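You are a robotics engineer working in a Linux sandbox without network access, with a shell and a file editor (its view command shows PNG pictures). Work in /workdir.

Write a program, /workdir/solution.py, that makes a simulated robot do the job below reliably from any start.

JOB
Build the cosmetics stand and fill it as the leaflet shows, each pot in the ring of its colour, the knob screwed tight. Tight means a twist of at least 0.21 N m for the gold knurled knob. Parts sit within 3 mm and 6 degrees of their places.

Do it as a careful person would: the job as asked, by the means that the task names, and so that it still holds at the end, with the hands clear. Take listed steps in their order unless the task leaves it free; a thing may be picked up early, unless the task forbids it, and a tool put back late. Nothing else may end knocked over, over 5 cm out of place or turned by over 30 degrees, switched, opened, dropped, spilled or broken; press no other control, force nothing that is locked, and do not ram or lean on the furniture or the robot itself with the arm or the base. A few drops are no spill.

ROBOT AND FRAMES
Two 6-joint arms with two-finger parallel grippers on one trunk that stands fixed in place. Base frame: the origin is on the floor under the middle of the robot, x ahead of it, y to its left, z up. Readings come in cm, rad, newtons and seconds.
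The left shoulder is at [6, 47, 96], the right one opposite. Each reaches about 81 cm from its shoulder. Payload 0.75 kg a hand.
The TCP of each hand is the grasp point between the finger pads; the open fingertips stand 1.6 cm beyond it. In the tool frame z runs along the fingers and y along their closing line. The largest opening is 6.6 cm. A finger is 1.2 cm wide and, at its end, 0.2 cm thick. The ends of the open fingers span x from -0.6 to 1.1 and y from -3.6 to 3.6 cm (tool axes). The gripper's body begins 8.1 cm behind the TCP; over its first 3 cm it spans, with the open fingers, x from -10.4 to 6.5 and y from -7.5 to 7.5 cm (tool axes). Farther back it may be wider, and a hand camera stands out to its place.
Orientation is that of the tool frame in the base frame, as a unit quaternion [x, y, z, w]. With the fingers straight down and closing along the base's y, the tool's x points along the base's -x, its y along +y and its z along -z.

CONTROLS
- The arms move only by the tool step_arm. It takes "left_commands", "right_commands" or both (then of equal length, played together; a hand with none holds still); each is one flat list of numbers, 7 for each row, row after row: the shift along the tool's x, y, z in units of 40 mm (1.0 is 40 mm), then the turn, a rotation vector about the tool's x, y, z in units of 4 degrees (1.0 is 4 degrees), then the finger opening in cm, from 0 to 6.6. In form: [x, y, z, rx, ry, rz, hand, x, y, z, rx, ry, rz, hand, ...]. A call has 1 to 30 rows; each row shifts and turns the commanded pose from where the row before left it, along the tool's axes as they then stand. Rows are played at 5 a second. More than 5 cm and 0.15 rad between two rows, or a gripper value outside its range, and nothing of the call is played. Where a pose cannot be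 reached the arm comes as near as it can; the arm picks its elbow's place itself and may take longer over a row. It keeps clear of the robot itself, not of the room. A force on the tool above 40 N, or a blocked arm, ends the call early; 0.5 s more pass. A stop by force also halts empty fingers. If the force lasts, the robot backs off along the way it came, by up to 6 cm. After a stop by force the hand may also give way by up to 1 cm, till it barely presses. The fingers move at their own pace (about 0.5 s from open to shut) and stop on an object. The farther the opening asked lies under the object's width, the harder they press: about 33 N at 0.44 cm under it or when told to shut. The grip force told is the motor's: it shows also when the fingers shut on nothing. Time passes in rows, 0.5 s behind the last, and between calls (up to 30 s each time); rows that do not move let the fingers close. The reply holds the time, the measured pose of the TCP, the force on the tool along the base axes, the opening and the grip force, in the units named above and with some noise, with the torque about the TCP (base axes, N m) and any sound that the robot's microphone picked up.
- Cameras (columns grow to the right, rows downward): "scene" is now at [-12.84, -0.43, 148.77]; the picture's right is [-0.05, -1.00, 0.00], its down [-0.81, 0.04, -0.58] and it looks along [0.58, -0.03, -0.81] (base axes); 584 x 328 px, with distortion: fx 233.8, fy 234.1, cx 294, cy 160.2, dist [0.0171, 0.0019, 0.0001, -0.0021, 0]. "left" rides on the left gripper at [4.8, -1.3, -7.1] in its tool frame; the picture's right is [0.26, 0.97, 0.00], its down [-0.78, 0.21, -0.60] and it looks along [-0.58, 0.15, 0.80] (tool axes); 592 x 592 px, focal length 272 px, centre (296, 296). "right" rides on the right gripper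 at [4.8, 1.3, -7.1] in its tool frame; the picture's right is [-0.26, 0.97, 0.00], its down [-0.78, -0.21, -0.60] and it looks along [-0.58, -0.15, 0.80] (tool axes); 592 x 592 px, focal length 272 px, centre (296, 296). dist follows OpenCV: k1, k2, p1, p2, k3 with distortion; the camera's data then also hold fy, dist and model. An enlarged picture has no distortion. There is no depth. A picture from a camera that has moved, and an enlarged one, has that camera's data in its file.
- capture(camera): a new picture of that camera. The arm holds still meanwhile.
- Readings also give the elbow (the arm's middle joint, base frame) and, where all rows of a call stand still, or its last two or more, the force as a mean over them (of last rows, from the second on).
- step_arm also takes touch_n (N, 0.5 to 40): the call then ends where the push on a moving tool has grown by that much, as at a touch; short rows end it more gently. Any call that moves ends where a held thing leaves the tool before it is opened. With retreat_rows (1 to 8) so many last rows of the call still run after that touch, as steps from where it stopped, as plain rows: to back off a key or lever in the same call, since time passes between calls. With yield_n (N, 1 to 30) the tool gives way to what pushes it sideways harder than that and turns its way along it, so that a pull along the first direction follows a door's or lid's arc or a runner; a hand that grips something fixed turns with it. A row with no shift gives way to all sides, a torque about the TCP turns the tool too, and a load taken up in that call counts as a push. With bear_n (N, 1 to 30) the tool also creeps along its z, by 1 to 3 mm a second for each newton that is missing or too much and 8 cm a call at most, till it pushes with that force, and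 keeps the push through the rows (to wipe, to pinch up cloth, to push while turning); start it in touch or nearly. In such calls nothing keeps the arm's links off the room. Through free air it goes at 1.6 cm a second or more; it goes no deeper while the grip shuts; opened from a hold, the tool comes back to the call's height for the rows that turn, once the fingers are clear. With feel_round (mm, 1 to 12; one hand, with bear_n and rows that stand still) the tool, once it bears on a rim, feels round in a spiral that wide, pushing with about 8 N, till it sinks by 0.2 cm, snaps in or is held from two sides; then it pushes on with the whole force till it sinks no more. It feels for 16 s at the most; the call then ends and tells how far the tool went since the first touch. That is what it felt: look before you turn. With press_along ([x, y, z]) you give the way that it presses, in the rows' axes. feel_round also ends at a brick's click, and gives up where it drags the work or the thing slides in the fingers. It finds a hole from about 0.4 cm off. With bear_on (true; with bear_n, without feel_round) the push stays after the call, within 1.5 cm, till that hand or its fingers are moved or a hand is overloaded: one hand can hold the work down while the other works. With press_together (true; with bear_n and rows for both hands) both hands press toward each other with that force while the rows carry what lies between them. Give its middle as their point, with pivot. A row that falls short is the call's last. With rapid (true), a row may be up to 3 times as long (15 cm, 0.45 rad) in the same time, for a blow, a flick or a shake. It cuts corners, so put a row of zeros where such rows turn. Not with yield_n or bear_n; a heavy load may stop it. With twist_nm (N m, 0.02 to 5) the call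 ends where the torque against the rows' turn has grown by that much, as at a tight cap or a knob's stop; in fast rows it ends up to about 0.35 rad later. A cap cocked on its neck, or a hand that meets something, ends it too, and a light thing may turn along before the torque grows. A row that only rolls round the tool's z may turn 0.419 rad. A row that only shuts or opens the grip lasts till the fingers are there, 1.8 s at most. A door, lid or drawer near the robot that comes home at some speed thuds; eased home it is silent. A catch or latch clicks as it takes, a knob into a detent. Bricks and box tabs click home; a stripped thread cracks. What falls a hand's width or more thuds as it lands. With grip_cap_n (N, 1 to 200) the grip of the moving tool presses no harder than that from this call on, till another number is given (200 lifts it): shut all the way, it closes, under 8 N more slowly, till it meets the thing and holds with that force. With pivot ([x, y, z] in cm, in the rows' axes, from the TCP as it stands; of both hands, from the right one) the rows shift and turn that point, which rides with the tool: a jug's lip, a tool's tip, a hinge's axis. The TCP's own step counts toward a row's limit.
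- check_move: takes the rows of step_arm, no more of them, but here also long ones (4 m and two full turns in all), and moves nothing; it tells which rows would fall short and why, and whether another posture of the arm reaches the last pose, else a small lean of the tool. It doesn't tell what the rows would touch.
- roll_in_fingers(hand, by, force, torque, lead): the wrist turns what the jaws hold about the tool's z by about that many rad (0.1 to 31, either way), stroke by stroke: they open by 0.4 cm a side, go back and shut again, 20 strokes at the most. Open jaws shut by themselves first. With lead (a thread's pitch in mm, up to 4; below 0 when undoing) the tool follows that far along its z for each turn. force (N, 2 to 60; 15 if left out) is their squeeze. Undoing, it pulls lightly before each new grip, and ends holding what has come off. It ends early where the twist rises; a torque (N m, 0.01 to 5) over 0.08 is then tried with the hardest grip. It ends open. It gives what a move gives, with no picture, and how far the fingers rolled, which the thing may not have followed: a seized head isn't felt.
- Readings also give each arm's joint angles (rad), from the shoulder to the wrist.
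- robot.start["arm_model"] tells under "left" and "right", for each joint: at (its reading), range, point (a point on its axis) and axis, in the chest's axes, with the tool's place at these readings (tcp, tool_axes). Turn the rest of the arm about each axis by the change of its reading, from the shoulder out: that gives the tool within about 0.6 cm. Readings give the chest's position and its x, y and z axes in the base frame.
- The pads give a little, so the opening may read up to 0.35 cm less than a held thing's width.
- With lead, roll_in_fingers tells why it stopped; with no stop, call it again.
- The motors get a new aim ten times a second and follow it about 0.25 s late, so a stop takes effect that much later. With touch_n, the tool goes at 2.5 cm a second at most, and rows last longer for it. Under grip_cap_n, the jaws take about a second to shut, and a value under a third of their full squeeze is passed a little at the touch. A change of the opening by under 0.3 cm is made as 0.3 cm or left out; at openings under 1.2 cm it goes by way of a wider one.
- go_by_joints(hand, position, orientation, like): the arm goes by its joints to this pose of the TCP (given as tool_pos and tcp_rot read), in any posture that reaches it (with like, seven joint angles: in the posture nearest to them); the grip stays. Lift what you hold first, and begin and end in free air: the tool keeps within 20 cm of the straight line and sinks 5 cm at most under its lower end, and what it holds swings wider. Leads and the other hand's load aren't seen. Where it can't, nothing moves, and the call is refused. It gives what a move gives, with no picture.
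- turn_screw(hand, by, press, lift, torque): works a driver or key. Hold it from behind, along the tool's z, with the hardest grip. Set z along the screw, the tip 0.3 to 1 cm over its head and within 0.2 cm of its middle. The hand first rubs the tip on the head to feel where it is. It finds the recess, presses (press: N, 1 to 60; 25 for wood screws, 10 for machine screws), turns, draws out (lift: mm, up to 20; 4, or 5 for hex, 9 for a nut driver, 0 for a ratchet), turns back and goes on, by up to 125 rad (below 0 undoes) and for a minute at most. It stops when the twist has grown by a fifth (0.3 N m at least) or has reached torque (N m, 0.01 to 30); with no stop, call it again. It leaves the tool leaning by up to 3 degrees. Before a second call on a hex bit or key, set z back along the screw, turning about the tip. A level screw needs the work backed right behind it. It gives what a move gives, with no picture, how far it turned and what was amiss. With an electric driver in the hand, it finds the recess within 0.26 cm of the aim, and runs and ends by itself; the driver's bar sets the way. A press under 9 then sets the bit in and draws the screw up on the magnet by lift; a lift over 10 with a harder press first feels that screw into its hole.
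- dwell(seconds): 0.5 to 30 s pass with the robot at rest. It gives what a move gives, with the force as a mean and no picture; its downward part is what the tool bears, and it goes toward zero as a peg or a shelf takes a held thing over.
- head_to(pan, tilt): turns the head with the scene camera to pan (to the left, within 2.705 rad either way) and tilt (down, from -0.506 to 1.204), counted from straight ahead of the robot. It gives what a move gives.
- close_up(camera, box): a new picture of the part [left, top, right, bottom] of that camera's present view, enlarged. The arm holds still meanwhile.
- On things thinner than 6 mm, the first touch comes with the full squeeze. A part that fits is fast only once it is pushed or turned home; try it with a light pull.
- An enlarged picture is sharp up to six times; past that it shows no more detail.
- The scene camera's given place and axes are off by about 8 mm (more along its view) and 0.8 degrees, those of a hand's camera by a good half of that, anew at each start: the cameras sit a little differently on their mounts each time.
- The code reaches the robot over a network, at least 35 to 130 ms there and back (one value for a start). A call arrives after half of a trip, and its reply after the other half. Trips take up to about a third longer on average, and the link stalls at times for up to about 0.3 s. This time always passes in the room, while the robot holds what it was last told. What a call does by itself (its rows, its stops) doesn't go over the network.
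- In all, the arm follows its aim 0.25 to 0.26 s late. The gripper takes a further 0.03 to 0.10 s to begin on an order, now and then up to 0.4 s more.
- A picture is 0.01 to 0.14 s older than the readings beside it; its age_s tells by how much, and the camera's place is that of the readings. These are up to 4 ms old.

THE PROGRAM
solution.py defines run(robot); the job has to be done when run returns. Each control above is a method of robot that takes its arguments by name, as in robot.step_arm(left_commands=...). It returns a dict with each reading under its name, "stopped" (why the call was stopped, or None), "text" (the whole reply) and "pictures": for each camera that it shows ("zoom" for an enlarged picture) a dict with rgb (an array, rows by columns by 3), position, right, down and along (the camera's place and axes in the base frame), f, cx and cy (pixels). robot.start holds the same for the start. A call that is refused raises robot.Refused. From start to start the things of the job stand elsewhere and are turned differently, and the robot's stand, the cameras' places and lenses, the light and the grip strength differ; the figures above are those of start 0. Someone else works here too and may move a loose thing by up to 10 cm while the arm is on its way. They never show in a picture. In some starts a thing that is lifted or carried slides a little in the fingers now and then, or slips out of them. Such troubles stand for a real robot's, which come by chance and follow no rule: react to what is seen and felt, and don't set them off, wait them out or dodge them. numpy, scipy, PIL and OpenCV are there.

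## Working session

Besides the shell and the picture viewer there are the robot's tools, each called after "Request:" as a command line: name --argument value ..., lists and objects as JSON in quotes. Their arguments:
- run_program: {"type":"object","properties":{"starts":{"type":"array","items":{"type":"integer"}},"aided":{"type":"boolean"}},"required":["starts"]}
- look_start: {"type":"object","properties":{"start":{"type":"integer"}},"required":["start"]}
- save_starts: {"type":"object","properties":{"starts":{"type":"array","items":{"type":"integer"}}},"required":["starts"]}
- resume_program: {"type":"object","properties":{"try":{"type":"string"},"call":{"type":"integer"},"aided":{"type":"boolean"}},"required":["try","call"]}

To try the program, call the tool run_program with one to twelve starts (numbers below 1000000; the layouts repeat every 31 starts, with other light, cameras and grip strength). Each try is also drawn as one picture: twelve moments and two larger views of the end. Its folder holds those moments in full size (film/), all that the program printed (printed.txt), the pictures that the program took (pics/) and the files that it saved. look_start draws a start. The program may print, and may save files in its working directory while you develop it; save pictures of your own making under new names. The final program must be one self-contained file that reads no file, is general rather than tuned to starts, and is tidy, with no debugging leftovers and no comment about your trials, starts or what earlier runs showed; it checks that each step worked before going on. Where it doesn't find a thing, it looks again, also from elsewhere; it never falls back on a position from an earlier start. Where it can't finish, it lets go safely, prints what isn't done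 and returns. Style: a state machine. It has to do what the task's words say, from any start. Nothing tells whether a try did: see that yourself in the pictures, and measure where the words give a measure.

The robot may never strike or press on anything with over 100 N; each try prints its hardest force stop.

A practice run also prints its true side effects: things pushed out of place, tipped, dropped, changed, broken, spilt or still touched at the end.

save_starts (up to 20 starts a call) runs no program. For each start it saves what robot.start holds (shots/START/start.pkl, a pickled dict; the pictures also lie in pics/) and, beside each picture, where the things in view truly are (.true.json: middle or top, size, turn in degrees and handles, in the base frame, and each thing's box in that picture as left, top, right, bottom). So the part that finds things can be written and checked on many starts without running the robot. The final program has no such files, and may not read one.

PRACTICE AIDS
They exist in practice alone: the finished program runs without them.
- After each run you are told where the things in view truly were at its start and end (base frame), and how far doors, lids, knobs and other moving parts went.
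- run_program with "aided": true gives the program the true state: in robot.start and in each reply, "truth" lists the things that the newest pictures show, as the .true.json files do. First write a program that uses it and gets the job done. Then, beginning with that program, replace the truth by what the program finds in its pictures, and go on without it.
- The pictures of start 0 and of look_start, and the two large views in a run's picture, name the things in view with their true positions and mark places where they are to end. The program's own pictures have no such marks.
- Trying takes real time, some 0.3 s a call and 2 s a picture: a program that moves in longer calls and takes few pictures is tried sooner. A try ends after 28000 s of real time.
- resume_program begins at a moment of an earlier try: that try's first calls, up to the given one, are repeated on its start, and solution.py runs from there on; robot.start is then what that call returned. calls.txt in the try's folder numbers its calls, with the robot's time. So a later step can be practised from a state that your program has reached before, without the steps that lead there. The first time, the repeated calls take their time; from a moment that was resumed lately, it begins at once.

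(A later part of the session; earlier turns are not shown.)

```bash
cd /workdir; cat src/f_world.py src/g_cal.py
```

```text
# ------------------------------------------------------------------ what stands where

MAT_COLOUR = np.array([0.367, 0.51, 0.467], np.float32)
COLOURS = {  # hue (degrees), saturation and brightness, in light that gives the mat its colour
    "white": ((-60, 300), (0.0, 0.13), 0.72),
    "pink": ((-30, 12), (0.09, 0.42), 0.35),
    "pale": ((-60, 50), (0.0, 0.42), 0.25),
    "red": ((-25, 16), (0.42, 1.0), 0.12),
    "gold": ((26, 100), (0.42, 1.0), 0.12),
    "yellow": ((36, 66), (0.40, 1.0), 0.2),
    "green": ((122, 160), (0.40, 1.0), 0.12),
    "blue": ((192, 236), (0.36, 1.0), 0.12),
    "purple": ((240, 295), (0.24, 1.0), 0.12),
}


def level_grid(xs, ys, z):
    return np.stack(np.broadcast_arrays(xs[:, None], ys[None], z), -1).astype(float)


@dataclass(eq=False)
class Thing:
    kind: Kind
    pose: np.ndarray = None     # None while it is not known
    seat: np.ndarray = None     # its pose in the foot's frame, once it is on the stand
    failures: Counter = field(default_factory=Counter)    # how often each grip has not worked


class World:
    """The room, the stand and the loose parts, as far as they have been seen."""

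    MAT_SHAPE, RACKS_SHAPE, RAILS_SHAPE = mat_shape(), racks_shape(), rails_shape()
    ROOM, PLATFORM = room_shapes(), platform_shape()
    LAYER = block((-26, -62, -9), (49, 62, 7.5))      # the room in which loose parts may stand

    def __init__(self):
        self.mat = None
        self.foot = Thing(FOOT)
        self.steps = [[Thing(kind) for kind in step] for step in LEAFLET]
        self.parts = sum(self.steps, [])
        self.rings = {}
        self.mirages = []     # kinds and poses that the scene camera has shown, and a closer look has not

    def with_foot_at(self, place):
        world = copy(self)
        world.foot = Thing(FOOT, place)
        return world

    def due(self):
        """The parts that the leaflet's first unfinished step still needs."""
        return next(filter(None, ([t for t in step if t.seat is None] for step in self.steps)), [])

    def seated(self, kind):
        return [t.seat for t in self.parts if t.kind is kind and t.seat is not None]

    def seats(self, kind):
        """The free seats for a part of this kind, in the foot's frame."""
        if kind in POTS:
            seats = [shift(*diagonal(self.rings[kind.colour], RING_CIRCLE), kind.level)]
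        elif kind is LIPSTICK:
            seats = [shift(*apply(self.seated(TRAY)[0], (*diagonal(k, SOCKET_CIRCLE), 0))[:2], kind.level) for k in range(4)]
        elif kind is DIVIDER:
            seats = []
            for turn in FOOT.turns:
                groove, lugs = apply(self.seated(COLUMN)[0] @ turn, (1.65, 0, 7)), apply(turn, (8.7, 0, 0))
                way = unit((lugs - groove) * (1, 1, 0))
                seats.append(pose(rot_z(bearing(way)), lugs - way * (8.7 - DIVIDER_MIDDLE) + UP * kind.level))
        else:
            seats = [shift(z=kind.level)]
        return [s for s in seats if all(norm((s - taken)[:3, 3]) > 1 for taken in self.seated(kind))]

    @property
    def loose(self):
        return [t for t in self.parts if t.seat is None]

    def stand(self):
        """The foot and all that sits on it, in the foot's frame."""
        return [(FOOT.shape, np.eye(4))] + [(t.kind.shape, t.seat) for t in self.parts if t.seat is not None]

    def bodies(self, thing):
        """The shapes that move with a thing, in its frame."""
        return self.stand() if thing is self.foot else [(thing.kind.shape, np.eye(4))]

    def paints(self, thing):
        """Colours, and the points of a thing that have them, in its frame."""
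        rings = [(colour, ring_points(k)) for colour, k in self.rings.items() if thing is self.foot]
        return rings + [(colour, apply(m, points)) for shape, m in self.bodies(thing) for colour, points in shape.paints]

    def things(self, without=()):
        """Shapes and poses of the stand and the loose parts."""
        found = [(t.kind.shape, t.pose) for t in self.loose if t.pose is not None and t not in without]
        if self.foot.pose is not None and self.foot not in without:
            found += [(shape, self.foot.pose @ seat) for shape, seat in self.stand()]
        return found

    def fixtures(self):
        """The racks and the rails; these lie squarely under the washer while it is on them."""
        rails = self.mat @ shift(*RAILS)
        for thing in self.loose:
            if thing.kind is WASHER and thing.pose is not None and apart(rails, thing.pose)[0] < 0.8:
                rails = pose(rails[:3, :3], thing.pose[:3, 3])
        return [(self.RACKS_SHAPE, self.mat), (self.RAILS_SHAPE, rails)]

    def screens(self, without=()):
        """What may hide a thing in a picture."""
        return self.things(without) + self.fixtures() + [(self.PLATFORM, np.eye(4))]

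    def solids(self, without=()):
        return self.screens(without) + [(shape, self.mat) for shape in (self.MAT_SHAPE, *self.ROOM)]

    def clutter(self, *without):
        """Points all over the loose parts, the racks and the rails."""
        corners = [apply(place, list(product(*box.T))) for shape, place in self.fixtures() for box in shape.boxes]
        return np.concatenate(corners + [apply(t.pose, t.kind.outline) for t in self.loose
                                         if t.pose is not None and t not in without])

    @staticmethod
    def clearance(balls, solids):
        """The least gap between some balls and some solids, counted up to 3 cm."""
        least, middle = 3.0, balls[:, :3].mean(0)
        size = (np.linalg.norm(balls[:, :3] - middle, axis=1) + balls[:, 3]).max()
        for shape, place in solids:
            back = inverse(place)
            if box_distance(apply(back, middle)[None], shape.bounds[None])[0, 0] < size + least:
                least = min(least, (shape.distance(apply(back, balls[:, :3]), balls[:, 3] + least) - balls[:, 3]).min())
        return least

    def off_mat(self, point):
        """How far a point lies outside the mat (below 0 inside), and the way out."""
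        local = apply(inverse(self.mat), point)[:2]
        over = np.abs(local) - MAT_HALF
        way = over.clip(0) if over.max() > 0 else (over == over.max()) * 1.0
        return norm(over.clip(0)) + min(over.max(), 0), self.mat[:3, :2] @ unit(way * np.sign(local))

    def rests(self, kind, view, pixel, lying):
        """Poses in which a part could rest with its coloured patch at this pixel."""
        patch = UP * kind.patch[0]

        def seen_at(rot, base):
            return pose(rot, view.ground(pixel, base + (rot @ patch)[2]) - rot @ patch)

        if lying:
            off = self.off_mat(view.ground(pixel, MAT + kind.radius))[0]
            return [seen_at(rot_z(a) @ rot_y(np.pi / 2), z + kind.radius)
                    for z, fits in ((MAT, off < 2), (TABLE, off > -1)) if fits for a in np.arange(12) * np.pi / 6]
        off, way = self.off_mat(seen_at(np.eye(3), MAT)[:3, 3])
        levels = [(np.eye(3), z) for z, fits in ((MAT, off < 2), (TABLE, off > kind.radius - 3)) if fits]
        if kind.radius > 1.4 and -2 < off < kind.radius + 1:
            lean = np.arcsin(min((MAT - TABLE) / (kind.radius + max(off, 0)), 0.34))
            levels.append((rot_of(np.cross(UP, way) * lean), TABLE + kind.radius * np.sin(lean)))
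        yaws = yaw_of(self.mat) + np.arange(0, 360 / (kind.folds or 360), 30) * DEG
        return [seen_at(rot @ rot_z(a), z) for rot, z in levels for a in yaws]

    def holders(self, kind):
        """The poses in which racks and rails hold parts of this kind."""
        return [self.mat @ shift(*at) for at in {DIVIDER: RACKS, WASHER: [RAILS]}.get(kind, [])]

    def unsteady(self, kind, place):
        """How far a standing part is from a pose in which mat or table would bear it."""
        if lean_of(place) > 5 * DEG:
            return 0.0
        off = self.off_mat(place[:3, 3])[0]
        return max(0.0, off if place[2, 3] > (MAT + TABLE) / 2 else kind.radius - off)

    def crowded(self, kind, place):
        """Whether a part at this place would stand in a thing that is known."""
        core = apply(place, [UP * kind.height * share for share in (0.15, 0.5, 0.85)])
        for other in self.loose:
            if other.pose is not None:
                gap = norm(apply(other.pose, UP * other.kind.height / 2) - core[1])
                if gap < max(0.7 * (kind.half_width + other.kind.half_width), 1.5):
                    return True
        return any(shape.distance(apply(inverse(m), core), 2).min() < max(min(kind.half_width, 2) - 0.7, -0.1)
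                   for shape, m in self.things())


def find_mat(view):
    """The mat's pose as this view shows it, or None."""
    xs, ys = np.arange(10, 90, 0.5), np.arange(-70, 70, 0.5)
    red, green, _ = np.moveaxis(view.sample(view.tone, level_grid(xs, ys, MAT)), 2, 0)
    greenness = cv2.blur((green - red) / (green + red + 40), (MAT_HALF[::-1] * 4).astype(int).tolist())
    row, column = np.unravel_index(greenness.argmax(), greenness.shape)
    fit = Fitter([view], [(World.MAT_SHAPE, np.eye(4))]).find(shift(xs[row], ys[column], MAT), spread(1.5, 0.8, 0.8, 2))
    return fit.pose if fit.match > 0.35 else None


class Finder:
    """Looks for parts in one view: by their colour first, then by their edges."""

    CELL = 0.25
    SURE, CERTAIN = 0.66, 0.76

    def __init__(self, world, view, screens=(), mirages=()):
        self.world, self.view, self.screens, self.mirages = world, view, list(screens), mirages
        smooth = cv2.GaussianBlur(view.rgb, (0, 0), 1.0).astype(np.float32)
        on_mat = view.sample(smooth, apply(world.mat, level_grid(np.arange(-14, 15), np.arange(-38, 39), 0)))
        on_mat = on_mat[on_mat.min(2) > 0]
        mat = np.median(on_mat, 0) if len(on_mat) else MAT_COLOUR * 200
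        gain = MAT_COLOUR / mat
        self.hsv = cv2.cvtColor(np.minimum(smooth * gain, 255 * gain.min()), cv2.COLOR_RGB2HSV)
        self.hsv[..., 0] = (self.hsv[..., 0] + 60) % 360 - 60
        self.masks = {}

    def mask(self, colour):
        if colour not in self.masks:
            hue, saturation, brightness = COLOURS[colour]
            inside = cv2.inRange(self.hsv, (hue[0], saturation[0], brightness), (hue[1], saturation[1], 99))
            self.masks[colour] = cv2.dilate(inside, None).astype(np.float32) / 255
        return self.masks[colour]

    def blobs(self, kind):
        """Pixels at which the part's colour shows in about the right size, the likeliest first."""
        height, radius = kind.patch
        grid = level_grid(np.arange(-26, 24, self.CELL), np.arange(-60, 60, self.CELL), height)
        points = apply(self.world.mat, grid)
        top = self.view.sample(self.mask(kind.colour), points)
        taken = np.zeros(self.hsv.shape[:2], np.uint8)
        for shape, place in self.world.things():
            pixels, depth = self.view.project(apply(place, shape.marks[shape.marks[:, 2] < 8, :3]))
            if depth.min() > 1:
                cv2.fillConvexPoly(taken, cv2.convexHull(pixels.astype(np.int32)), 1)
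        size = 0.55 * radius / self.CELL
        score = cv2.GaussianBlur(top, (0, 0), size) - cv2.GaussianBlur(top, (0, 0), 2 * size)
        on_leaflet = (grid[..., 0] + height > 19) & (np.abs(grid[..., 1] + 6) < 30)
        score[on_leaflet | (self.view.sample(taken, points) > 0)] *= 0.25
        for _ in range(24):
            row, column = np.unravel_index(score.argmax(), score.shape)
            if score[row, column] < 0.02:
                return
            cv2.circle(score, (int(column), int(row)), int((radius + 0.8) / self.CELL), 0, -1)
            yield self.view.project(points[row, column])[0]

    def coloured(self, thing, place, reach=0.0):
        """The share of the part's painted faces that show their colours, at the best pose within reach; and that pose."""
        moves = np.arange(-reach, reach + 0.01, self.CELL)
        moves = level_grid(moves, moves, 0).reshape(-1, 3)
        colours, points = zip(*self.world.paints(thing))
        colours, points = np.repeat(colours, [len(p) for p in points]), apply(place, np.concatenate(points))
        facing = ~hidden(points, self.view.eye, [(shape, place @ m) for shape, m in self.world.bodies(thing)], Shape.SKIN)
        shown = facing & ~hidden(points, self.view.eye, self.world.screens([thing]) + self.screens, 0)
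        score = np.zeros(len(moves))
        for colour in set(colours[shown]):
            score += self.view.sample(self.mask(colour), points[shown & (colours == colour)] + moves[:, None]).sum(1)
        score = score / max(shown.sum(), 0.6 * facing.sum(), 1) - 0.01 * np.linalg.norm(moves, axis=1)
        return score.max(), shift(*moves[score.argmax()]) @ place

    def fitter(self, thing):
        return Fitter([self.view], self.world.bodies(thing), self.world.screens([thing]) + self.screens, thing.kind.middle)

    def ring_colours(self):
        """For each colour, the number of the foot's ring that has it."""
        rings = apply(self.world.foot.pose, [ring_points(k) for k in range(4)])
        shares = {pot.colour: self.view.sample(self.mask(pot.colour), rings).mean(1) for pot in POTS}
        order = max(permutations(range(4)), key=lambda ks: sum(share[k] for share, k in zip(shares.values(), ks)))
        return dict(zip(shares, order))

    def guesses(self, thing, lying):
        """Poses worth a closer look, the likeliest first."""
        kind, found = thing.kind, []
        for rank, pixel in enumerate(self.blobs(kind)):
            for place in self.world.rests(kind, self.view, pixel, lying):
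                if not self.world.crowded(kind, place):
                    share, place = self.coloured(thing, place, 1.5)
                    if share > 0.4:
                        found.append((0.03 * rank - share, place))
            if len(found) > 30:
                break
        held = [place for place in self.world.holders(kind) if not self.world.crowded(kind, place)]
        return held + [place for _, place in sorted(found, key=lambda f: f[0])[:18]]

    def confirm(self, thing, least):
        """The pose of a part that was known, or None if the view shows that it has gone."""
        fit = self.fitter(thing).find(thing.pose, spread(0.3, 0.05, 0.5, 2), 1)
        if fit.count < 15:
            return thing.pose
        if fit.match * min(1.0, 0.3 + self.coloured(thing, fit.pose)[0]) < 0.9 * least:
            return None
        return thing.pose if apart(thing.pose, fit.pose)[0] < 0.7 else fit.pose

    def stand(self, least):
        """The stand's pose: the known one if the view agrees with it, else the best one round about, or None."""
        foot, known, fitter = self.world.foot, self.world.foot.pose, self.fitter(self.world.foot)
        fit = fitter.find(known, spread(0.6, 0.2, 0.3, 5))
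        if fit.match < self.SURE:
            pan = Fitter([self.view], [(pan_shape(), np.eye(4))], fitter.others)
            spot = best_of(pan.find(shift(x, y) @ known, spread(1.2, 0.2, 0.3, 0), 1)
                           for x, y in product(range(-12, 13, 3), repeat=2))
            fit = best_of([fit] + [fitter.find(place @ turn, spread(0.6, 0.2, 0.3, 6), 1)
                                   for place in (known, spot.pose) for turn in TURNS[:6]])
        if fit.match < least:
            return None
        places = FOOT.turned_like(fit.pose, known) @ FOOT.turns
        place = places[np.argmax([self.coloured(foot, place)[0] for place in places] + np.array([0.03, 0, 0, 0]))]
        distance, angle = apart(known, place)
        return known if distance < 0.9 and angle < 5 * DEG else upright(place, MAT)

    def is_mirage(self, kind, place):
        return any(other is kind and norm((place - seen)[:3, 3]) < 1.2 and place[:3, 2] @ seen[:3, 2] > 0.9
                   for other, seen in self.mirages)

    def find(self, thing, least):
        """The pose of a part that is missing, if some place matches it by at least this much."""
        kind, fitter, best, found = thing.kind, self.fitter(thing), least, None
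        for lying in (False, True)[:1 + kind.can_lie]:
            if best > self.SURE:
                break
            for guess in self.guesses(thing, lying):
                slack = 3.0 if lean_of(guess) > 0.05 else 0.4
                fit = fitter.find(guess, spread(0.4 + 0.1 * kind.radius, 0.08 * slack, slack,
                                                12 if kind.folds or lying else 0), 2)
                score = fit.match * min(1.0, 0.1 + self.coloured(thing, fit.pose)[0])
                score -= 0.2 * min(self.world.unsteady(kind, fit.pose), 1.0) + 0.05 * lying
                self.log.append((kind.name, lying, round(score, 2), round(fit.match, 2), fit.pose))
                if score > best and not self.world.crowded(kind, fit.pose) and not self.is_mirage(kind, fit.pose):
                    best, found = score, fit.pose
                if best > self.CERTAIN:
                    break
        return found

    log = []


# ------------------------------------------------------------------ calibration

class Calibration:
    """Finds from views of the stand's foot how an arm differs from its readings.

    The unknowns are the offsets of the six joints, the seat of the camera and the seat of the shoulder.
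    """

    SPREAD = np.r_[np.array([1.5, 1, 1, 3, 3, 3]) * DEG, [0.5] * 3, [0.5 * DEG] * 3, [1.0] * 3, [0.7 * DEG] * 3]
    NOISE = np.r_[[0.02] * 3, [0.05 * DEG] * 3]
    MIDDLE = UP * 2

    def __init__(self, arm, foot):
        self.arm, self.foot, self.sightings, self.errors = arm, foot, [], np.zeros(18)

    def camera(self, read_joints, errors):
        tool = nudged(self.arm.read.tool(read_joints + errors[:6]), errors[12:], self.arm.read.base[:3, 3])
        return tool @ pose(rot_of(errors[9:12]), errors[6:9]) @ self.arm.mount

    def viewpoints(self, is_free, count):
        """Free postures whose views of the foot together tell the most."""
        arm, rng, middle, options = self.arm, np.random.default_rng(0), apply(self.foot, self.MIDDLE), []
        for _ in range(8000):
            ray = -rot_z(rng.uniform(0, 2 * np.pi)) @ rot_y(rng.uniform(0.1, 1.0))[:, 2]
            turn = turn_onto(UP, ray) @ rot_z(rng.uniform(0, 2 * np.pi)) @ rot_y(rng.uniform(0, 0.4))
            camera = pose(turn @ rot_z(rng.uniform(0, 2 * np.pi)), middle - ray * rng.uniform(27, 44))
            tool = camera @ inverse(arm.mount)
            q = arm.posture(tool)
            if arm.reaches(tool, 2.0) and np.abs(q[[3, 5]]).max() < 2 and is_free(q):
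                effects = np.array([step_between(camera, self.camera(q, e / 100), middle) * 100 / self.NOISE
                                    for e in np.diag(self.SPREAD)])
                options.append((q, effects @ effects.T))
            if len(options) == 120:
                break
        known, chosen = np.eye(18), []
        while options and len(chosen) < count:
            q, gain = options.pop(np.argmax([np.linalg.slogdet(known + gain)[1] for _, gain in options]))
            known = known + gain
            chosen.append(q)
        return chosen

    def misses(self, errors):
        return np.array([step_between(self.foot, self.camera(q, errors) @ seen, apply(self.foot, self.MIDDLE))
                         for q, seen in self.sightings]) / self.NOISE

    def add(self, view, foot):
        """Takes in the foot's pose as the arm's latest view gave it, and puts the arm right."""
        self.sightings.append((self.arm.read.posture(self.arm.read_pose), inverse(view.pose) @ foot))
        self.errors = errors = least_squares(lambda e: np.r_[self.misses(e).ravel(), e / self.SPREAD], self.errors,
                                             x_scale=self.SPREAD, loss="soft_l1", f_scale=1.5).x
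        self.arm.offsets, self.arm.mount_error = errors[:6], pose(rot_of(errors[9:12]), errors[6:9])
        self.arm.base = nudged(self.arm.read.base, errors[12:], self.arm.read.base[:3, 3])

    def agreeing(self):
        """The number of views that the result explains."""
        return int((np.abs(self.misses(self.errors)).max(1) < 6).sum()) if self.sightings else 0
```

```bash
cd /workdir; cat src/h_plan.py; cat dev/hooks.py dev/opt.py dev/tr.sh build.sh
```

```text
# ------------------------------------------------------------------ planning

@dataclass(eq=False)
class Visit:
    """How an arm takes a part up from a pose, or leaves it there."""
    arm: Arm
    grip: Grip
    place: np.ndarray     # the part's pose, turned about its axis to suit the grip
    rise: float           # the loaded hand goes this far straight up from there, or comes down by it
    back: np.ndarray      # the empty hand goes this way from there, or comes by it
    opening: float
    cost: float

    @property
    def tool(self):
        return self.place @ self.grip.tool

    @property
    def near(self):
        return shift(*self.back) @ self.tool

    @property
    def above(self):
        return shift(z=self.rise) @ self.tool


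@dataclass(eq=False)
class Move:
    """A thing's way from one pose to another in one grip: onto the stand, or else onto the mat."""
    thing: Thing
    pick: Visit
    put: Visit
    onto_stand: bool

    @property
    def cost(self):
        return self.pick.grip.cost + 2 * self.thing.failures[self.pick.grip] + self.pick.cost + self.put.cost


def cheapest(options):
    return min(filter(None, options), key=lambda option: option.cost, default=None)


def line(tool, move):
    """Poses along a straight shift, some 2 cm apart."""
    return np.array([shift(*part) @ tool for part in np.linspace(0 * move, move, int(norm(move) / 2) + 2)])


class Planner:
    """Finds grips, moves and routes in the world as it is known."""

    LEAST_GAP, GOOD_GAP, ROUTE_GAP = 0.2, 0.75, 1.5
    APPROACH, GATE, LIFT = 7.0, 2.2, 4.0

    def __init__(self, world, arms):
        self.world, self.arms, self.picks = world, arms, {}

    def solids(self, arm, world, *without):
        parked = [(Shape(other.bulk(other.park, Arm.OPEN)), np.eye(4)) for other in self.arms if other is not arm]
        return world.solids(without) + parked

    @staticmethod
    def gap(arm, postures, opening, solids, load=()):
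        return World.clearance(np.concatenate([arm.bulk(q, opening, load) for q in postures]), solids)

    @staticmethod
    def strain(arm, tools):
        """How awkward each tool pose is: far out, with a twisted wrist or with one finger under the other."""
        q, span = arm.posture(tools), np.linalg.norm(arm.wrist(tools), axis=-1)
        cost = 0.2 * (span - 54).clip(0) + np.abs(q) @ (0, 0, 0, 0.5, 0, 0.3) + 10 * np.abs(tools[..., 2, 1])
        return np.where(arm.reaches(tools, 0.5), cost, np.inf)

    def way_in(self, arm, grip, place, rise, solids, body, loaded):
        """The best way for the empty hand to a part (its body) and away, given the gap that the loaded hand has."""
        tool, options = place @ grip.tool, []
        for back, room in product((-tool[:3, 2], UP), (1.6, 0.8)):
            opening, tools = min(grip.width + room, Arm.OPEN), line(tool, back * self.APPROACH)
            if arm.reaches(tools).all():
                gap = min(loaded, self.gap(arm, arm.posture(tools), opening, solids + body))
                if gap > self.LEAST_GAP:
                    cost = 4 * max(self.GOOD_GAP - gap, 0)
                    options.append(Visit(arm, grip, place, rise, back * self.APPROACH, opening, cost))
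                if gap > min(self.GOOD_GAP, loaded - 0.02):
                    break
        return cheapest(options)

    def visit(self, world, arm, thing, grip, place, rise):
        """The best way for an arm to hold a part at a place with this grip, or None."""
        places, best, solids = place @ thing.kind.turns, None, self.solids(arm, world, thing)
        tools = places @ grip.tool
        strains = np.maximum(self.strain(arm, tools), self.strain(arm, shift(z=rise) @ tools))
        for k in np.argsort(strains):
            if strains[k] >= (best.cost - 0.2 if best else np.inf):
                break
            loaded = self.gap(arm, arm.posture(line(tools[k], UP * rise)), grip.width, solids)
            if loaded > self.LEAST_GAP:
                option = self.way_in(arm, grip, places[k], rise, solids, [(thing.kind.shape, places[k])], loaded)
                if option:
                    option.cost += strains[k]
                    best = cheapest([best, option])
        return best

    def pick(self, arm, thing, grip):
        if (arm, thing, grip) not in self.picks:
            local = inverse(self.world.foot.pose) @ thing.pose
            on_stand = norm(local[:2, 3]) < FOOT.radius - 1
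            rise = max(thing.kind.mouths[0][1] + self.GATE - local[2, 3], self.LIFT) if on_stand else self.LIFT
            self.picks[arm, thing, grip] = self.visit(self.world, arm, thing, grip, thing.pose, rise)
        return self.picks[arm, thing, grip]

    def put(self, world, arm, thing, grip, seat):
        """The best way to a seat on the stand; the knob needs an upright tool to be turned."""
        if thing.kind is KNOB and lean_of(grip.tool) < 172 * DEG:
            return None
        place = shift(z=thing.kind.drop) @ world.foot.pose @ seat
        return self.visit(world, arm, thing, grip, place, thing.kind.depth - thing.kind.drop + self.GATE)

    def move(self, thing, put, onto_stand):
        """The best move of a thing, given what finds the way to its goal for an arm and a grip."""
        best = None
        for grip, arm in product(thing.kind.grips, self.arms):
            if not best or grip.cost < best.cost - 1:
                pick = self.pick(arm, thing, grip)
                goal = pick and put(arm, grip)
                if goal:
                    best = cheapest([best, Move(thing, pick, goal, onto_stand)])
        return best

    def onto_stand(self, things, world=None):
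        """For each free seat that can be served, the best move of one of the things to it."""
        world, moves = world or self.world, []
        for kind in dict.fromkeys(thing.kind for thing in things):
            alike = [thing for thing in things if thing.kind is kind]
            for seat in world.seats(kind):
                put = cache(lambda arm, grip: self.put(world, arm, alike[0], grip, seat))
                moves.append(cheapest(self.move(thing, put, True) for thing in alike))
        return list(filter(None, moves))

    # ---- moving the stand

    def distances(self, spots):
        return np.array([np.linalg.norm((spots - arm.base[:3, 3])[:, :2], axis=1) for arm in self.arms])

    def stand_spots(self):
        """Of the places to which the stand can go straight: the best for both arms, and the best for each."""
        here, world = self.world.foot.pose[:3, 3], self.world
        grid = level_grid(np.arange(-7.5, 7.6, 1.5), np.arange(-30, 30.1, 1.5), 0).reshape(-1, 3)
        spots = np.r_[[here], apply(world.mat, grid)]
        points = (world.clutter() - here)[:, :2]
        ways = (spots - here)[:, None, :2]
        along = ((points * ways).sum(2) / ((ways ** 2).sum(2) + 1e-9)).clip(0, 1)
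        gaps = np.linalg.norm(points - along[..., None] * ways, axis=2)
        spots = spots[(gaps > np.minimum(FOOT.radius + 1.5, np.linalg.norm(points, axis=1) - 0.05)).all(1)]
        far = self.distances(spots)
        way = 0.05 * np.linalg.norm(spots - here, axis=1)
        return [spots[np.argmin(cost + way)] for cost in (far.max(0), *np.abs(far - 48))]

    def haul(self, goal):
        """A move of the stand by its post to a pose, or else part of the way there."""
        foot = self.world.foot
        body = [(shape, foot.pose @ seat) for shape, seat in self.world.stand()]
        for share in (1, 0.7, 0.5, 0.3):
            path = np.array([blend(foot.pose, goal, share * part) for part in np.linspace(0, 1, 7)])
            options = []
            for grip, arm in product(FOOT.grips, self.arms):
                tools = shift(z=2.0) @ path[:, None] @ TURNS @ grip.tool
                smooth = np.abs(np.diff(arm.posture(tools), axis=0)).max((0, 2)) < 1
                strains = np.where(smooth, self.strain(arm, tools).max(0), np.inf)
                options += [(grip.cost + strains[k], arm, grip, k) for k in np.argsort(strains)[:2] if strains[k] < np.inf]
            for _, arm, grip, k in sorted(options, key=lambda option: option[0]):
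                solids, places = self.solids(arm, self.world, foot), path @ TURNS[k]
                loaded = self.gap(arm, arm.posture(places @ grip.tool), grip.width, solids)
                pick = self.way_in(arm, grip, places[0], 0, solids, body, loaded)
                there = self.world.with_foot_at(path[-1]).things(self.world.loose)
                put = pick and self.way_in(arm, grip, places[-1], 0, solids, there, loaded)
                if put:
                    return Move(foot, pick, put, False)
        return None

    def nearer(self):
        """A move of the stand to where both arms reach it better, if there is such a place."""
        here, spot = self.world.foot.pose, self.stand_spots()[0]
        now, then = self.distances(np.array([here[:3, 3], spot])).max(0)
        return self.haul(pose(here[:3, :3], spot)) if then < now - 3 else None

    def other_stand(self, worth, turns):
        """A move of the stand toward the pose at which the world is worth the most, if it is worth anything."""
        here, options = self.world.foot.pose, []
        spots = np.unique([here[:3, 3], *self.stand_spots()], axis=0)
        for spot, turn in product(spots, turns):
            goal = pose(rot_z(turn) @ here[:3, :3], spot)
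            distance, angle = apart(here, goal)
            value = worth(self.world.with_foot_at(goal)) if distance + angle > 0.1 else 0
            if value > 0:
                options.append((0.3 * angle + 0.01 * distance - value, goal))
        return next(filter(None, (self.haul(goal) for _, goal in sorted(options, key=lambda option: option[0]))), None)

    # ---- setting a part down elsewhere

    def rests(self, thing, may_lie):
        """Free poses on the mat, well within an arm's reach, upright or lying with the top toward that arm."""
        world, kind = self.world, thing.kind
        edge = MAT_HALF - max(kind.radius, kind.height / 2) - 1
        grid = level_grid(np.linspace(-edge[0], edge[0], 9), np.linspace(-edge[1], edge[1], 25), 0)
        spots = apply(world.mat, grid.reshape(-1, 3))
        points = np.r_[world.clutter(thing), apply(world.foot.pose, FOOT.outline)]
        room = np.linalg.norm((spots[:, None] - points)[..., :2], axis=2).min(1) - kind.radius
        room = np.minimum(room, np.linalg.norm(spots - world.foot.pose[:3, 3], axis=1) - FOOT.radius - kind.radius)
        far, upright, lying = self.distances(spots), [], []
        for arm, distance in zip(self.arms, far):
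            for cost in (np.abs(distance - 48), np.maximum(distance + 12, far.max(0))):
                cost = np.where(room > 3, cost - 2 * room.clip(max=7), np.inf)
                for _ in range(2):
                    k = cost.argmin()
                    if cost[k] < np.inf:
                        upright += [pose(rot_z(a), spots[k]) for a in ([0, 0.5, 1.0] if kind.folds else [0])]
                        rot = rot_z(bearing(arm.base[:3, 3] - spots[k])) @ rot_y(np.pi / 2)
                        lying.append(pose(rot, spots[k] + UP * kind.radius - rot @ kind.middle))
                    cost[np.linalg.norm(spots - spots[k], axis=1) < 6] = np.inf
        return upright + (lying if may_lie and kind.can_lie else [])

    def aside(self, thing, helps):
        """A move of a thing to a place on the mat from which it helps, as judged by a planner that sees it there."""
        start = thing.pose
        for rest in self.rests(thing, lean_of(thing.pose) > 1):
            move = self.move(thing, lambda arm, grip: self.visit(self.world, arm, thing, grip, rest, self.LIFT), False)
            if move:
                thing.pose = rest
                helped = helps(Planner(self.world, self.arms))
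                thing.pose = start
                if helped:
                    return move
        return None

    def from_hand(self, move, grip, may_seat):
        """A new goal for a part that is held in this grip: a seat if it may have one, or else a place on the mat."""
        world, thing, arm = self.world, move.thing, move.pick.arm
        seats = world.seats(thing.kind) if may_seat and thing in world.due() else []
        options = [(put, True) for put in [cheapest(self.put(world, arm, thing, grip, seat) for seat in seats)]]
        rests = chain([] if thing.kind.can_lie else [move.pick.place], self.rests(thing, True), [move.pick.place])
        for put, onto_stand in chain(options, ((self.visit(world, arm, thing, grip, r, self.LIFT), False) for r in rests)):
            if put and self.route(arm, arm.joints, arm.posture(put.above), grip.width, thing, inverse(grip.tool)):
                return Move(thing, move.pick, put, onto_stand)
        return None

    # ---- what to do next

    def can_pick(self, thing):
        return any(self.pick(arm, thing, grip) for grip, arm in product(thing.kind.grips, self.arms))

    def can_put(self, thing, world):
        return any(self.put(world, arm, thing, grip, seat)
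                   for seat, grip, arm in product(world.seats(thing.kind), thing.kind.grips[:4], self.arms))

    def next_moves(self, things):
        """Moves that bring one of the things nearer to its seat, the better ones first; None for those that fail."""
        if not any(t.seat is not None for t in self.world.parts):
            yield self.nearer()
        yield from sorted(self.onto_stand(things), key=lambda move: move.cost)
        free = [thing for thing in things if self.can_pick(thing)]
        standing = [thing for thing in free if lean_of(thing.pose) < 1]
        turns = np.arange(-150, 181, 30) * DEG if things[0].kind.folds or things[0].kind in (*POTS, LIPSTICK) else [0]
        if standing:
            yield self.other_stand(lambda world: sum(1 - 0.08 * move.cost for move in self.onto_stand(standing, world)), turns)
        for thing in free:
            if thing not in standing:
                yield self.aside(thing, lambda then: lean_of(thing.pose) < 1 or then.onto_stand([thing]))
            if self.can_put(thing, self.world):
                yield self.aside(thing, lambda then: then.onto_stand([thing]))
            else:
                yield self.other_stand(lambda world: self.can_put(thing, world), turns)
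        for thing in things:
            others = [t for t in self.world.loose if t is not thing and t.pose is not None]
            for other in sorted(others, key=lambda t: apart(t.pose, thing.pose)[0])[:3]:
                yield self.aside(other, lambda then: then.can_pick(thing) and thing not in free or then.onto_stand([thing]))

    # ---- routes

    def route(self, arm, start, goal, opening, thing=None, hold=None):
        """Postures that take an arm, with a thing that it may hold, up from its place, over the parts and down again."""
        solids = self.solids(arm, self.world, thing)
        above = solids + [(World.LAYER, self.world.mat)]
        load = np.insert(apply(hold, thing.kind.outline), 3, 0.2, axis=1) if thing else ()

        def length(*postures):
            return np.linalg.norm(np.diff(postures, axis=0) * (60, 60, 40, 20, 25, 15), axis=1).sum()

        def gap(a, b, among):
            return self.gap(arm, np.linspace(a, b, int(length(a, b) / 2.5) + 2), opening, among, load)

        def ways_up(q, shifts):
            tool, least, found = arm.tool(q), min(gap(q, q, solids) - 0.2, self.ROUTE_GAP), []
            for move in shifts:
                raised = shift(*rot_z(q[0]) @ move) @ tool
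                p = arm.posture(raised)
                if (not any(move) or arm.reaches(raised)) and gap(p, p, above) > self.ROUTE_GAP:
                    found.append((p, cache(lambda p=p: gap(q, p, solids) > least)))
            return found

        for shifts in (((0, -3, -8), (0,), (0, 4, 8, 13, 19, 26)), ((0, -5, -14), (-8, 0, 8), (0, 7, 15))):
            ends = product(ways_up(start, product(*shifts)), ways_up(goal, product(*shifts)))
            routes = [([start, a, *via, b, goal], free_a, free_b)
                      for (a, free_a), (b, free_b) in ends for via in ([], [arm.park])]
            for postures, free_a, free_b in sorted(routes, key=lambda route: length(*route[0])):
                over = zip(postures[1:-2], postures[2:-1])
                if free_a() and free_b() and all(gap(a, b, above) > self.ROUTE_GAP for a, b in over):
                    return [b for a, b in zip(postures, postures[1:]) if length(a, b) > 0.1] or [goal]
        return None

    def has_routes(self, move):
        """Whether the arm finds its ways to a move's start, and on from there."""
        pick, put, arm = move.pick, move.put, move.pick.arm
        near, lifted, gate = arm.posture(np.array([pick.near, pick.above, put.above]))
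        return bool(self.route(arm, arm.park, near, pick.opening) and (
            move.thing is self.world.foot
            or self.route(arm, lifted, gate, pick.grip.width, move.thing, inverse(pick.grip.tool))))

    def next_move(self, things):
        return next((move for move in self.next_moves(things) if move and self.has_routes(move)), None)


# ---- dev hooks: tracing, snapshots, resume
import pickle, os, time, sys
_T0=time.time()
class Proxy:
    def __init__(s,robot,n=0): s.r=robot; s.n=n; s.start=robot.start; s.Refused=robot.Refused; s.last=dict(robot.start); s.last.setdefault('time',-1)
    def __getattr__(s,k):
        def f(**a):
            s.n+=1; r=getattr(s.r,k)(**a); s.last=r if 'time' in r else s.last; return r
        return f
_KINDS=[FOOT]+[k for st in LEAFLET for k in st]
def _key(o):
    for i,k in enumerate(_KINDS):
        if o is k: return ('kind',i)
        if o is k.shape: return ('shape',i)
        if type(o) is Grip:
            for j,g in enumerate(k.grips):
                if o is g: return ('grip',i,j)
class _P(pickle.Pickler):
    def persistent_id(s,o):
        if type(o) is Proxy: return ('robot',)
        if type(o) in (Kind,Shape,Grip): return _key(o)
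        if isinstance(o,type) and o.__module__==Job.__module__: return ('cls',o.__name__)
class _U(pickle.Unpickler):
    def persistent_load(s,p):
        if p[0]=='robot': return s.robot
        if p[0]=='cls': return globals()[p[1]]
        k=_KINDS[p[1]]
        return k if p[0]=='kind' else k.shape if p[0]=='shape' else k.grips[min(p[2],len(k.grips)-1)]
_log=open('trace.txt','w') if os.getcwd().startswith('/workdir/runs') else None
def T(*a):
    if _log: print(*a,file=_log,flush=True)
def _r(x,n=2): return np.round(np.asarray(x,float),n).tolist()
def _desc(m):
    t=round(180-lean_of(m.pick.grip.tool)/DEG)
    if m.thing.kind is FOOT: return 'HAUL %s%d to (%.0f,%.0f) %+.0f'%(m.pick.arm.side[0],t,*m.put.place[:2,3],wrap(yaw_of(m.put.place)-yaw_of(m.pick.place))/DEG)
    return '%s%s %s%d cost %.1f from %s lean %d'%('' if m.onto_stand else 'ASIDE ',m.thing.kind.name,m.pick.arm.side[0],t,m.cost,_r(m.pick.place[:3,3],1),lean_of(m.pick.place)/DEG)
_n=[0]
def _wrap_fit(name):
    orig=getattr(Job,name)
    def f(self,arm,views,*a,**k):
        th=a[0] if name=='sight' else self.world.foot; before=th.pose
        bodies=[(th.kind.shape,np.eye(4))] if name=='sight' else self.world.stand()
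        others=(self.world.screens([th]) if name=='sight' else [(t.kind.shape,t.pose) for t in self.world.loose if t.pose is not None])+[arm.screen()]
        fit=None
        try:
            fit=orig(self,arm,views,*a,**k); return fit
        finally:
            _n[0]+=1; P=fit.pose if fit else before; st=step_between(before,P,apply(before,th.kind.middle))
            T('   fit%03d'%_n[0],th.kind.name,'m%.2f n%d'%(fit.match,fit.count) if fit else 'FAILED','moved',_r(st[:3]),_r(st[3:]/DEG,1),'doubt mm',_r(fit.doubt[:3]*10) if fit else '')
            os.makedirs('fits',exist_ok=True)
            with open('fits/%03d.pk'%_n[0],'wb') as o:
                _P(o).dump(dict(views=[(cv2.imencode('.png',v.rgb)[1],v.f,v.centre,v.pose,arm.pose) for v in views],name=th.kind.name,bodies=bodies,others=others[:-1] and [(s,p) for s,p in others if _key(s)],width=arm.width,side=arm.side,before=before,pose=P,match=fit and fit.match))
    setattr(Job,name,f)
_wrap_fit('sight'); _wrap_fit('sight_stand')
_settle=Arm.settle
def settle(self,frame,target,play,*a,**k):
    n=self.robot.n; r=_settle(self,frame,target,play,*a,**k); m=inverse(target)@self.pose@frame
    T('   settle',r,'rounds',self.robot.n-n,'miss',_r(m[:3,3]),_r(vector_of(m[:3,:3])/DEG,1)); return r
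Arm.settle=settle
_job=[None]
_glide=Arm.glide
def glide(self,*m,**k):
    a=self.pose; _glide(self,*m,**k); j=_job[0]; ex=''
    if j.hold is not None and j.move.onto_stand:
        d=inverse(j.goal())@j.held; ex='rel goal %s %s'%(_r(d[:3,3]),_r(vector_of(d[:3,:3])/DEG,1))
    T('   glide c%d'%self.robot.n,_r(sum(m)),'got',_r((self.pose-a)[:3,3]),'F',_r(self.robot.last[self.side+'_wrist_force'],0),'w',self.width,ex)
Arm.glide=glide
_feel=Arm.feel
def feel(self,*a):
    try: _feel(self,*a)
    finally:
        j=_job[0]; d=inverse(j.goal())@j.held; t=self.robot.last['text']
        T('   feel c%d t%.0f'%(self.robot.n,self.robot.last['time']),'rel goal %s %s'%(_r(d[:3,3]),_r(vector_of(d[:3,:3])/DEG,1)),'F',_r(self.robot.last[self.side+'_wrist_force'],0),t.split('time:')[0].replace(chr(10),' ')[:400],'|',t.split(chr(10))[-1][:300])
Arm.feel=feel
_grip=Arm.grip
def grip(self,o,**k):
    a=self.pose; _grip(self,o,**k); T('   grip',o,'->',self.width,self.robot.last[self.side+'_grip_force'],'tool moved',_r((self.pose-a)[:3,3]))
Arm.grip=grip
def _wrap_state(st):
    name=st.name.lower(); orig=getattr(Job,name)
    def f(self):
        if self._depth: return orig(self)
        os.makedirs('snap',exist_ok=True)
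        with open('snap/%04d_%s.pk'%(self.robot.n,st.name),'wb') as o:
            hw=self.head and self.head.whole
            if hw: hw._gaps=None; hw.tone=hw.slope=hw.facing=None
            _P(o).dump(dict(vars(self)))
        T('%s c%d t%.0f real%.0f'%(st.name,self.robot.n,self.robot.last['time'],time.time()-_T0),_desc(self.move) if name in('pick','haul') else '')
        if OPT.get('stop') and OPT['stop'](self,st): return None
        self._depth=1
        try: return orig(self)
        except Trouble as e:
            T('  TROUBLE',e); raise
        finally: self._depth=0
    setattr(Job,name,f)
Job._depth=0
for _s in State: _wrap_state(_s)
OPT={}
if os.path.exists('/workdir/dev/opt.py'): exec(open('/workdir/dev/opt.py').read())
def run(robot):
    px=Proxy(robot)
    if robot.start.get('time',9)>0.5:
        f=OPT['resume']; px.n=int(os.path.basename(f)[:4]); u=_U(open(f,'rb')); u.robot=px; d=u.load()
        job=Job.__new__(Job); vars(job).update(dict(calibrated=True,failed=None,setbacks=0)); vars(job).update(d); vars(job.world).setdefault('mirages',[]); job._depth=0; _job[0]=job
        for t in job.world.parts+[job.world.foot]: vars(t).setdefault('failures',Counter())
        T('resumed',f,'time',px.last['time'])
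        for a in job.arms: a.take_readings(robot.start) if a.side+'_tool_pos' in robot.start else None
        if OPT.get('patch'): OPT['patch'](job)
        job.run(State[OPT.get('state') or os.path.basename(f)[5:-3]])
    else:
        job=_job[0]=Job(px); job.run()
    T('END c%d t%.0f real%.0f'%(px.n,px.last['time'],time.time()-_T0))
OPT=dict(resume='/workdir/runs/023_start0/snap/0830_INSERT.pk',stop=lambda j,s: s is State.SCREW or s is State.RECOVER)
#!/bin/sh
# tr.sh RUN [pattern]: short trace
f=$(ls -d /workdir/runs/$1*/trace.txt | head -1); grep -E "${2:-^PICK|^HAUL|TROUBLE|^END|^REPLAN|^SEARCH}" $f | cut -c1-170
#!/bin/sh
# build.sh [extra dev files...] -> solution.py
cd /workdir; cat src/*.py "$@" > solution.py; python3 -c "import ast;ast.parse(open('solution.py').read())"; wc -l solution.py
```

```bash
cd /workdir; cat dev/dims.py dev/vf.py dev/d4.py; cat dev/ed.py; ls runs/024_start0 runs/024_start0/fits; grep -n "fit" runs/023_start0/trace.txt | tail -40 | cut -c1-150
```

```text
from vf import *
def fitdims(make,p0,data,root,sig=0.1,iters=(4,2.5,1.5,1,1),free=None):
    """data: list of (views,others,guess). Gauss-Newton on shape parameters via edge point motion."""
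    p=np.array(p0,float); poses=[g for _,_,g in data]; n=len(p); k=root.shape[1]
    for width in iters:
        rows=[];rhs=[];ws=[]
        sh=make(*p); dsh=[make(*(p+0.004*np.eye(n)[i])) for i in range(n)]
        for j,(views,others,g) in enumerate(data):
            for v in views:
                P=poses[j]; pts,tan=visible_edges(v,[(sh,P)],others,4)
                if not len(pts): continue
                pix,nor,mot=image_motion(v,pts,tan,P[:3,3]); o,w=v.crossings(pix,nor,int(2*width+2))
                pull=w/(1+(o/width)**2)**2; b=pull.argmax(1); ii=np.arange(len(b))
                J=np.zeros((len(pts),n+k*len(data))); Jp=(mot*nor[...,None]).sum(1); J[:,n+k*j:n+k*j+k]=Jp@root
                eye=apply(inverse(P),v.eye); loc=apply(inverse(P),pts); tl=tan@P[:3,:3]
                from scipy.spatial import cKDTree
                for i in range(n):
                    E=dsh[i].edges(eye); _,ix=cKDTree(np.c_[E[:,:3],0.2*np.abs(E[:,3:])]).query(np.c_[loc,0.2*np.abs(tl)]); d=E[ix,:3]-loc; t=(E[ix,3:]+tl)/2; t/=np.linalg.norm(t,axis=1,keepdims=True)+1e-9
                    d-=t*(d*t).sum(1,keepdims=True); J[:,i]=(Jp[:,:3]*(d@P[:3,:3].T)).sum(1)/0.004*sig
                rows.append(J); rhs.append(o[ii,b]); ws.append(pull[ii,b]/(2.5*width)**2)
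        J=np.concatenate(rows); r=np.concatenate(rhs); w=np.concatenate(ws)
        z0=np.r_[(p-p0)/sig,np.concatenate([np.linalg.lstsq(root,step_between(g,P,g[:3,3]),rcond=None)[0] for (_,_,g),P in zip(data,poses)])]
        A=J.T@(J*w[:,None])+np.eye(J.shape[1]); dz=np.linalg.solve(A,J.T@(w*r)-z0)
        p=p+dz[:n]*sig; poses=[nudged(P,root@dz[n+k*j:n+k*j+k],P[:3,3]) for j,P in enumerate(poses)]
    print('p',p.round(3),'sd',(np.sqrt(np.diag(np.linalg.inv(A)))[:n]*sig).round(3))
    return p,poses
"""vf.py RUN fit numbers... -> v/a.png overlays ('raw' flag: no overlay)"""
import sys,os,glob; sys.path.insert(0,'/workdir/dev')
import core; from core import *
exec(open('/workdir/dev/hooks.py').read().split('_log=open')[0])
def rundir(r): return glob.glob('/workdir/runs/%s*'%r)[0]
def loadfit(r,n):
    d=_U(open(rundir(r)+'/fits/%03d.pk'%n,'rb')).load(); vs=[]
    for png,f,c,P,tool in d['views']:
        v=view_of(cv2.imdecode(png,1),f,c,P); v.tool=tool; vs.append(v)
    d['views']=vs; d['screen']=(Shape(Linkage(1 if d['side']=='left' else -1,(0,0,96)).fingers(d['width'])),vs[0].tool); return d
def loadsnap(f):
    u=_U(open(f,'rb')); u.robot=None; return u.load()
import json
def loadpic(f):
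    j=json.load(open(f[:-4]+'.json')); j['rgb']=cv2.imread(f)[...,::-1].copy(); return j
def overviews(r):
    fs=sorted(glob.glob(rundir(r)+'/pics/*_zoom.png'),key=lambda f:int(os.path.basename(f).split('_')[0])); out=[]; cur=[]
    for f in fs:
        j=json.load(open(f[:-4]+'.json'))
        if j['position'][2]>140:
            cur.append(f)
            if len(cur)==6: out.append(cur); cur=[]
    return out
def overview(fs,corr):
    v=View(stitched([loadpic(f) for f in fs])); v.pose=corr@v.pose; return v
if __name__=='__main__':
    ims=[]; args=sys.argv[2:]; raw='raw' in args; last='z' in args; g=[float(a[1:]) for a in args if a[0]=='g']
    for n in map(int,[a for a in args if a.isdigit()]):
        d=loadfit(sys.argv[1],n)
        for v in d['views'][-1:] if last else d['views']:
            im=(255*(v.rgb/255.)**(g[0] if g else .6)).astype(np.uint8)
            if not raw: im=overlay(v,[(s,d['pose']@m) for s,m in d['bodies']],d['others']+[d['screen']],7,im=im)
            ims.append(label(im,'%d %s %.2f'%(n,d['name'],d['match'] or 0)))
    sheet(ims,'/workdir/v/a.png',3 if len(ims)>4 or len(ims)==3 else 2,w=520 if len(ims)>4 else None)
from dims import *
def make(ri,ro,h,c1,c2):
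    s=Shape(); s.tube(ri,ro,0,h); 
    for r,z in((ro,h),(ro,0),(ri+c1,h),(ri,h-c1),(ri,c2)): s.circle(r,z)
    return s
D=[loadfit('024',n) for n in (5,8)]; F=[loadfit('024',n) for n in (6,7)]
for d,f in zip(D,F): print('rel',(inverse(f['pose'])@d['pose'])[:3,3].round(2),'view dir',(inverse(f['pose'])[:3,:3]@unit(d['pose'][:3,3]-d['views'][0].eye)).round(2),norm(d['pose'][:3,3]-d['views'][0].eye).__round__(1))
G=[D[1]['pose']]
p,poses=fitdims(make,[.44,1.2,.4,.07,.07],[(D[1]['views'],D[1]['others']+[D[1]['screen']],F[1]['pose']@shift(z=18.69))],spread(.02,.02,.2,.01),iters=(6,4,3,2,1.5,1,1))
print((inverse(F[1]['pose'])@poses[0])[:3,3].round(2))
d=loadfit('023',1); p,poses=fitdims(make,[.44,1.2,.4,.07,.07],[(d['views'],d['others']+[d['screen']],upright(d['pose'],75.7))],spread(.3,.01,.2,.01),iters=(6,4,3,2,1.5,1,1))
d=loadfit('023',4); p,poses=fitdims(make,[.44,1.2,.4,.07,.07],[(d['views'],d['others']+[d['screen']],d['pose'])],spread(.01,.01,.5,.01),iters=(6,4,3,2,1.5,1,1))
def sub(f,a,b,n=1):
    f=f if f.startswith('/') else '/workdir/src/'+f
    s=open(f).read(); assert a in s,(f,a); open(f,'w').write(s.replace(a,b) if n==0 else s.replace(a,b,n))
def between(f,a,b,new):
    f=f if f.startswith('/') else '/workdir/src/'+f
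    s=open(f).read(); i=s.index(a); j=s.index(b,i) if b else len(s); open(f,'w').write(s[:i]+new+s[j:])
runs/024_start0:
calls.txt
film
film.png
fits
pics
printed.txt
snap
solution.py
trace.txt

runs/024_start0/fits:
001.pk
002.pk
003.pk
004.pk
005.pk
006.pk
007.pk
008.pk
009.pk
010.pk
25:   fit010 washer m0.85 n326 moved [0.0, -0.0, -0.0] [0.0, -0.0, 0.0] doubt mm [0.23, 0.2, 0.18]
26:   fit011 foot m0.81 n1046 moved [-0.01, -0.0, -0.01] [0.0, 0.0, -0.0] doubt mm [0.21, 0.2, 0.06]
29:   fit012 washer m0.84 n324 moved [0.0, -0.0, -0.0] [0.0, 0.0, -0.0] doubt mm [0.25, 0.21, 0.21]
30:   fit013 foot m0.81 n1057 moved [0.03, -0.0, 0.01] [0.0, -0.0, 0.0] doubt mm [0.22, 0.2, 0.07]
32:   fit014 washer m0.85 n326 moved [-0.0, 0.0, 0.0] [0.0, 0.0, 0.0] doubt mm [0.23, 0.2, 0.19]
33:   fit015 foot m0.81 n1049 moved [-0.02, -0.02, -0.01] [-0.0, 0.0, 0.0] doubt mm [0.21, 0.2, 0.06]
35:   fit016 washer m0.83 n326 moved [-0.0, 0.0, 0.0] [0.0, -0.0, -0.0] doubt mm [0.23, 0.2, 0.19]
36:   fit017 foot m0.82 n1035 moved [0.03, 0.01, -0.01] [0.0, -0.0, 0.0] doubt mm [0.22, 0.21, 0.06]
40:   fit018 washer m0.81 n327 moved [-0.0, 0.0, 0.0] [0.1, 0.1, -0.0] doubt mm [0.25, 0.21, 0.21]
41:   fit019 foot m0.81 n1093 moved [0.04, -0.07, 0.01] [-0.0, -0.0, -0.0] doubt mm [0.25, 0.2, 0.07]
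43:   fit020 washer m0.84 n327 moved [0.0, -0.0, -0.0] [0.0, -0.0, 0.0] doubt mm [0.23, 0.2, 0.19]
44:   fit021 foot m0.80 n1058 moved [0.01, -0.0, 0.01] [-0.0, 0.0, 0.1] doubt mm [0.21, 0.2, 0.06]
48:   fit022 washer m0.83 n326 moved [-0.0, 0.0, 0.0] [0.0, 0.1, 0.0] doubt mm [0.26, 0.22, 0.21]
49:   fit023 foot m0.81 n1081 moved [0.04, -0.09, 0.03] [0.0, -0.0, 0.0] doubt mm [0.25, 0.2, 0.06]
51:   fit024 washer m0.85 n326 moved [0.0, -0.0, -0.0] [0.0, -0.0, 0.0] doubt mm [0.24, 0.2, 0.18]
52:   fit025 foot m0.81 n1049 moved [-0.01, 0.02, -0.04] [0.0, 0.0, 0.1] doubt mm [0.21, 0.2, 0.06]
56:   fit026 washer m0.82 n325 moved [-0.0, 0.0, -0.0] [0.1, 0.1, 0.0] doubt mm [0.25, 0.21, 0.2]
57:   fit027 foot m0.81 n1086 moved [0.09, -0.11, 0.02] [0.0, 0.0, 0.5] doubt mm [0.24, 0.2, 0.06]
65:   fit028 washer m0.82 n325 moved [-0.0, 0.01, 0.0] [0.0, 0.0, -0.0] doubt mm [0.26, 0.21, 0.2]
66:   fit029 foot m0.84 n1132 moved [0.01, 0.0, -0.02] [-0.0, -0.1, -0.3] doubt mm [0.21, 0.19, 0.09]
68:   fit030 washer m0.85 n325 moved [0.0, -0.0, -0.0] [-0.0, 0.0, -0.0] doubt mm [0.24, 0.2, 0.19]
69:   fit031 foot m0.81 n1048 moved [-0.01, -0.01, -0.0] [0.0, 0.0, 0.2] doubt mm [0.22, 0.2, 0.07]
72:   fit032 washer m0.84 n325 moved [0.0, -0.0, -0.0] [0.0, 0.0, -0.0] doubt mm [0.25, 0.21, 0.2]
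73:   fit033 foot m0.81 n1079 moved [0.03, -0.02, -0.01] [-0.0, -0.0, 0.0] doubt mm [0.22, 0.19, 0.07]
75:   fit034 washer m0.83 n325 moved [-0.0, 0.0, 0.0] [0.0, 0.0, -0.0] doubt mm [0.24, 0.2, 0.19]
76:   fit035 foot m0.81 n1032 moved [-0.01, 0.01, 0.02] [0.0, 0.0, -0.0] doubt mm [0.23, 0.21, 0.06]
79:   fit036 washer m0.85 n325 moved [-0.0, 0.0, 0.0] [0.0, 0.0, -0.0] doubt mm [0.26, 0.21, 0.2]
80:   fit037 foot m0.81 n1082 moved [0.02, -0.02, -0.03] [0.0, 0.0, 0.1] doubt mm [0.22, 0.2, 0.07]
82:   fit038 washer m0.85 n325 moved [0.0, -0.0, -0.0] [-0.0, -0.0, 0.0] doubt mm [0.24, 0.19, 0.19]
83:   fit039 foot m0.82 n1039 moved [-0.0, -0.02, 0.04] [-0.0, -0.0, -0.0] doubt mm [0.22, 0.2, 0.06]
87:   fit040 washer m0.82 n325 moved [-0.0, 0.0, 0.0] [0.1, 0.1, -0.0] doubt mm [0.26, 0.21, 0.21]
88:   fit041 foot m0.82 n1074 moved [0.03, -0.06, -0.03] [0.0, 0.0, 0.2] doubt mm [0.26, 0.21, 0.06]
90:   fit042 washer m0.83 n325 moved [0.0, -0.0, -0.0] [-0.0, 0.0, 0.0] doubt mm [0.24, 0.2, 0.19]
91:   fit043 foot m0.81 n1028 moved [0.01, -0.0, 0.02] [-0.0, -0.0, -0.0] doubt mm [0.24, 0.21, 0.06]
94:   fit044 washer m0.84 n325 moved [0.0, -0.0, -0.0] [0.1, 0.0, -0.0] doubt mm [0.26, 0.21, 0.2]
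95:   fit045 foot m0.82 n1053 moved [0.0, -0.03, -0.03] [-0.0, 0.0, -0.0] doubt mm [0.23, 0.2, 0.07]
97:   fit046 washer m0.84 n325 moved [-0.0, 0.0, 0.0] [0.0, 0.0, 0.0] doubt mm [0.24, 0.19, 0.18]
98:   fit047 foot m0.80 n1055 moved [0.01, -0.01, 0.01] [0.0, -0.0, 0.0] doubt mm [0.21, 0.2, 0.07]
102:   fit048 washer m0.84 n325 moved [0.0, -0.0, -0.0] [0.0, 0.0, -0.0] doubt mm [0.26, 0.21, 0.21]
103:   fit049 foot m0.81 n1089 moved [0.02, -0.08, 0.0] [-0.0, 0.0, 0.2] doubt mm [0.25, 0.21, 0.06]
```

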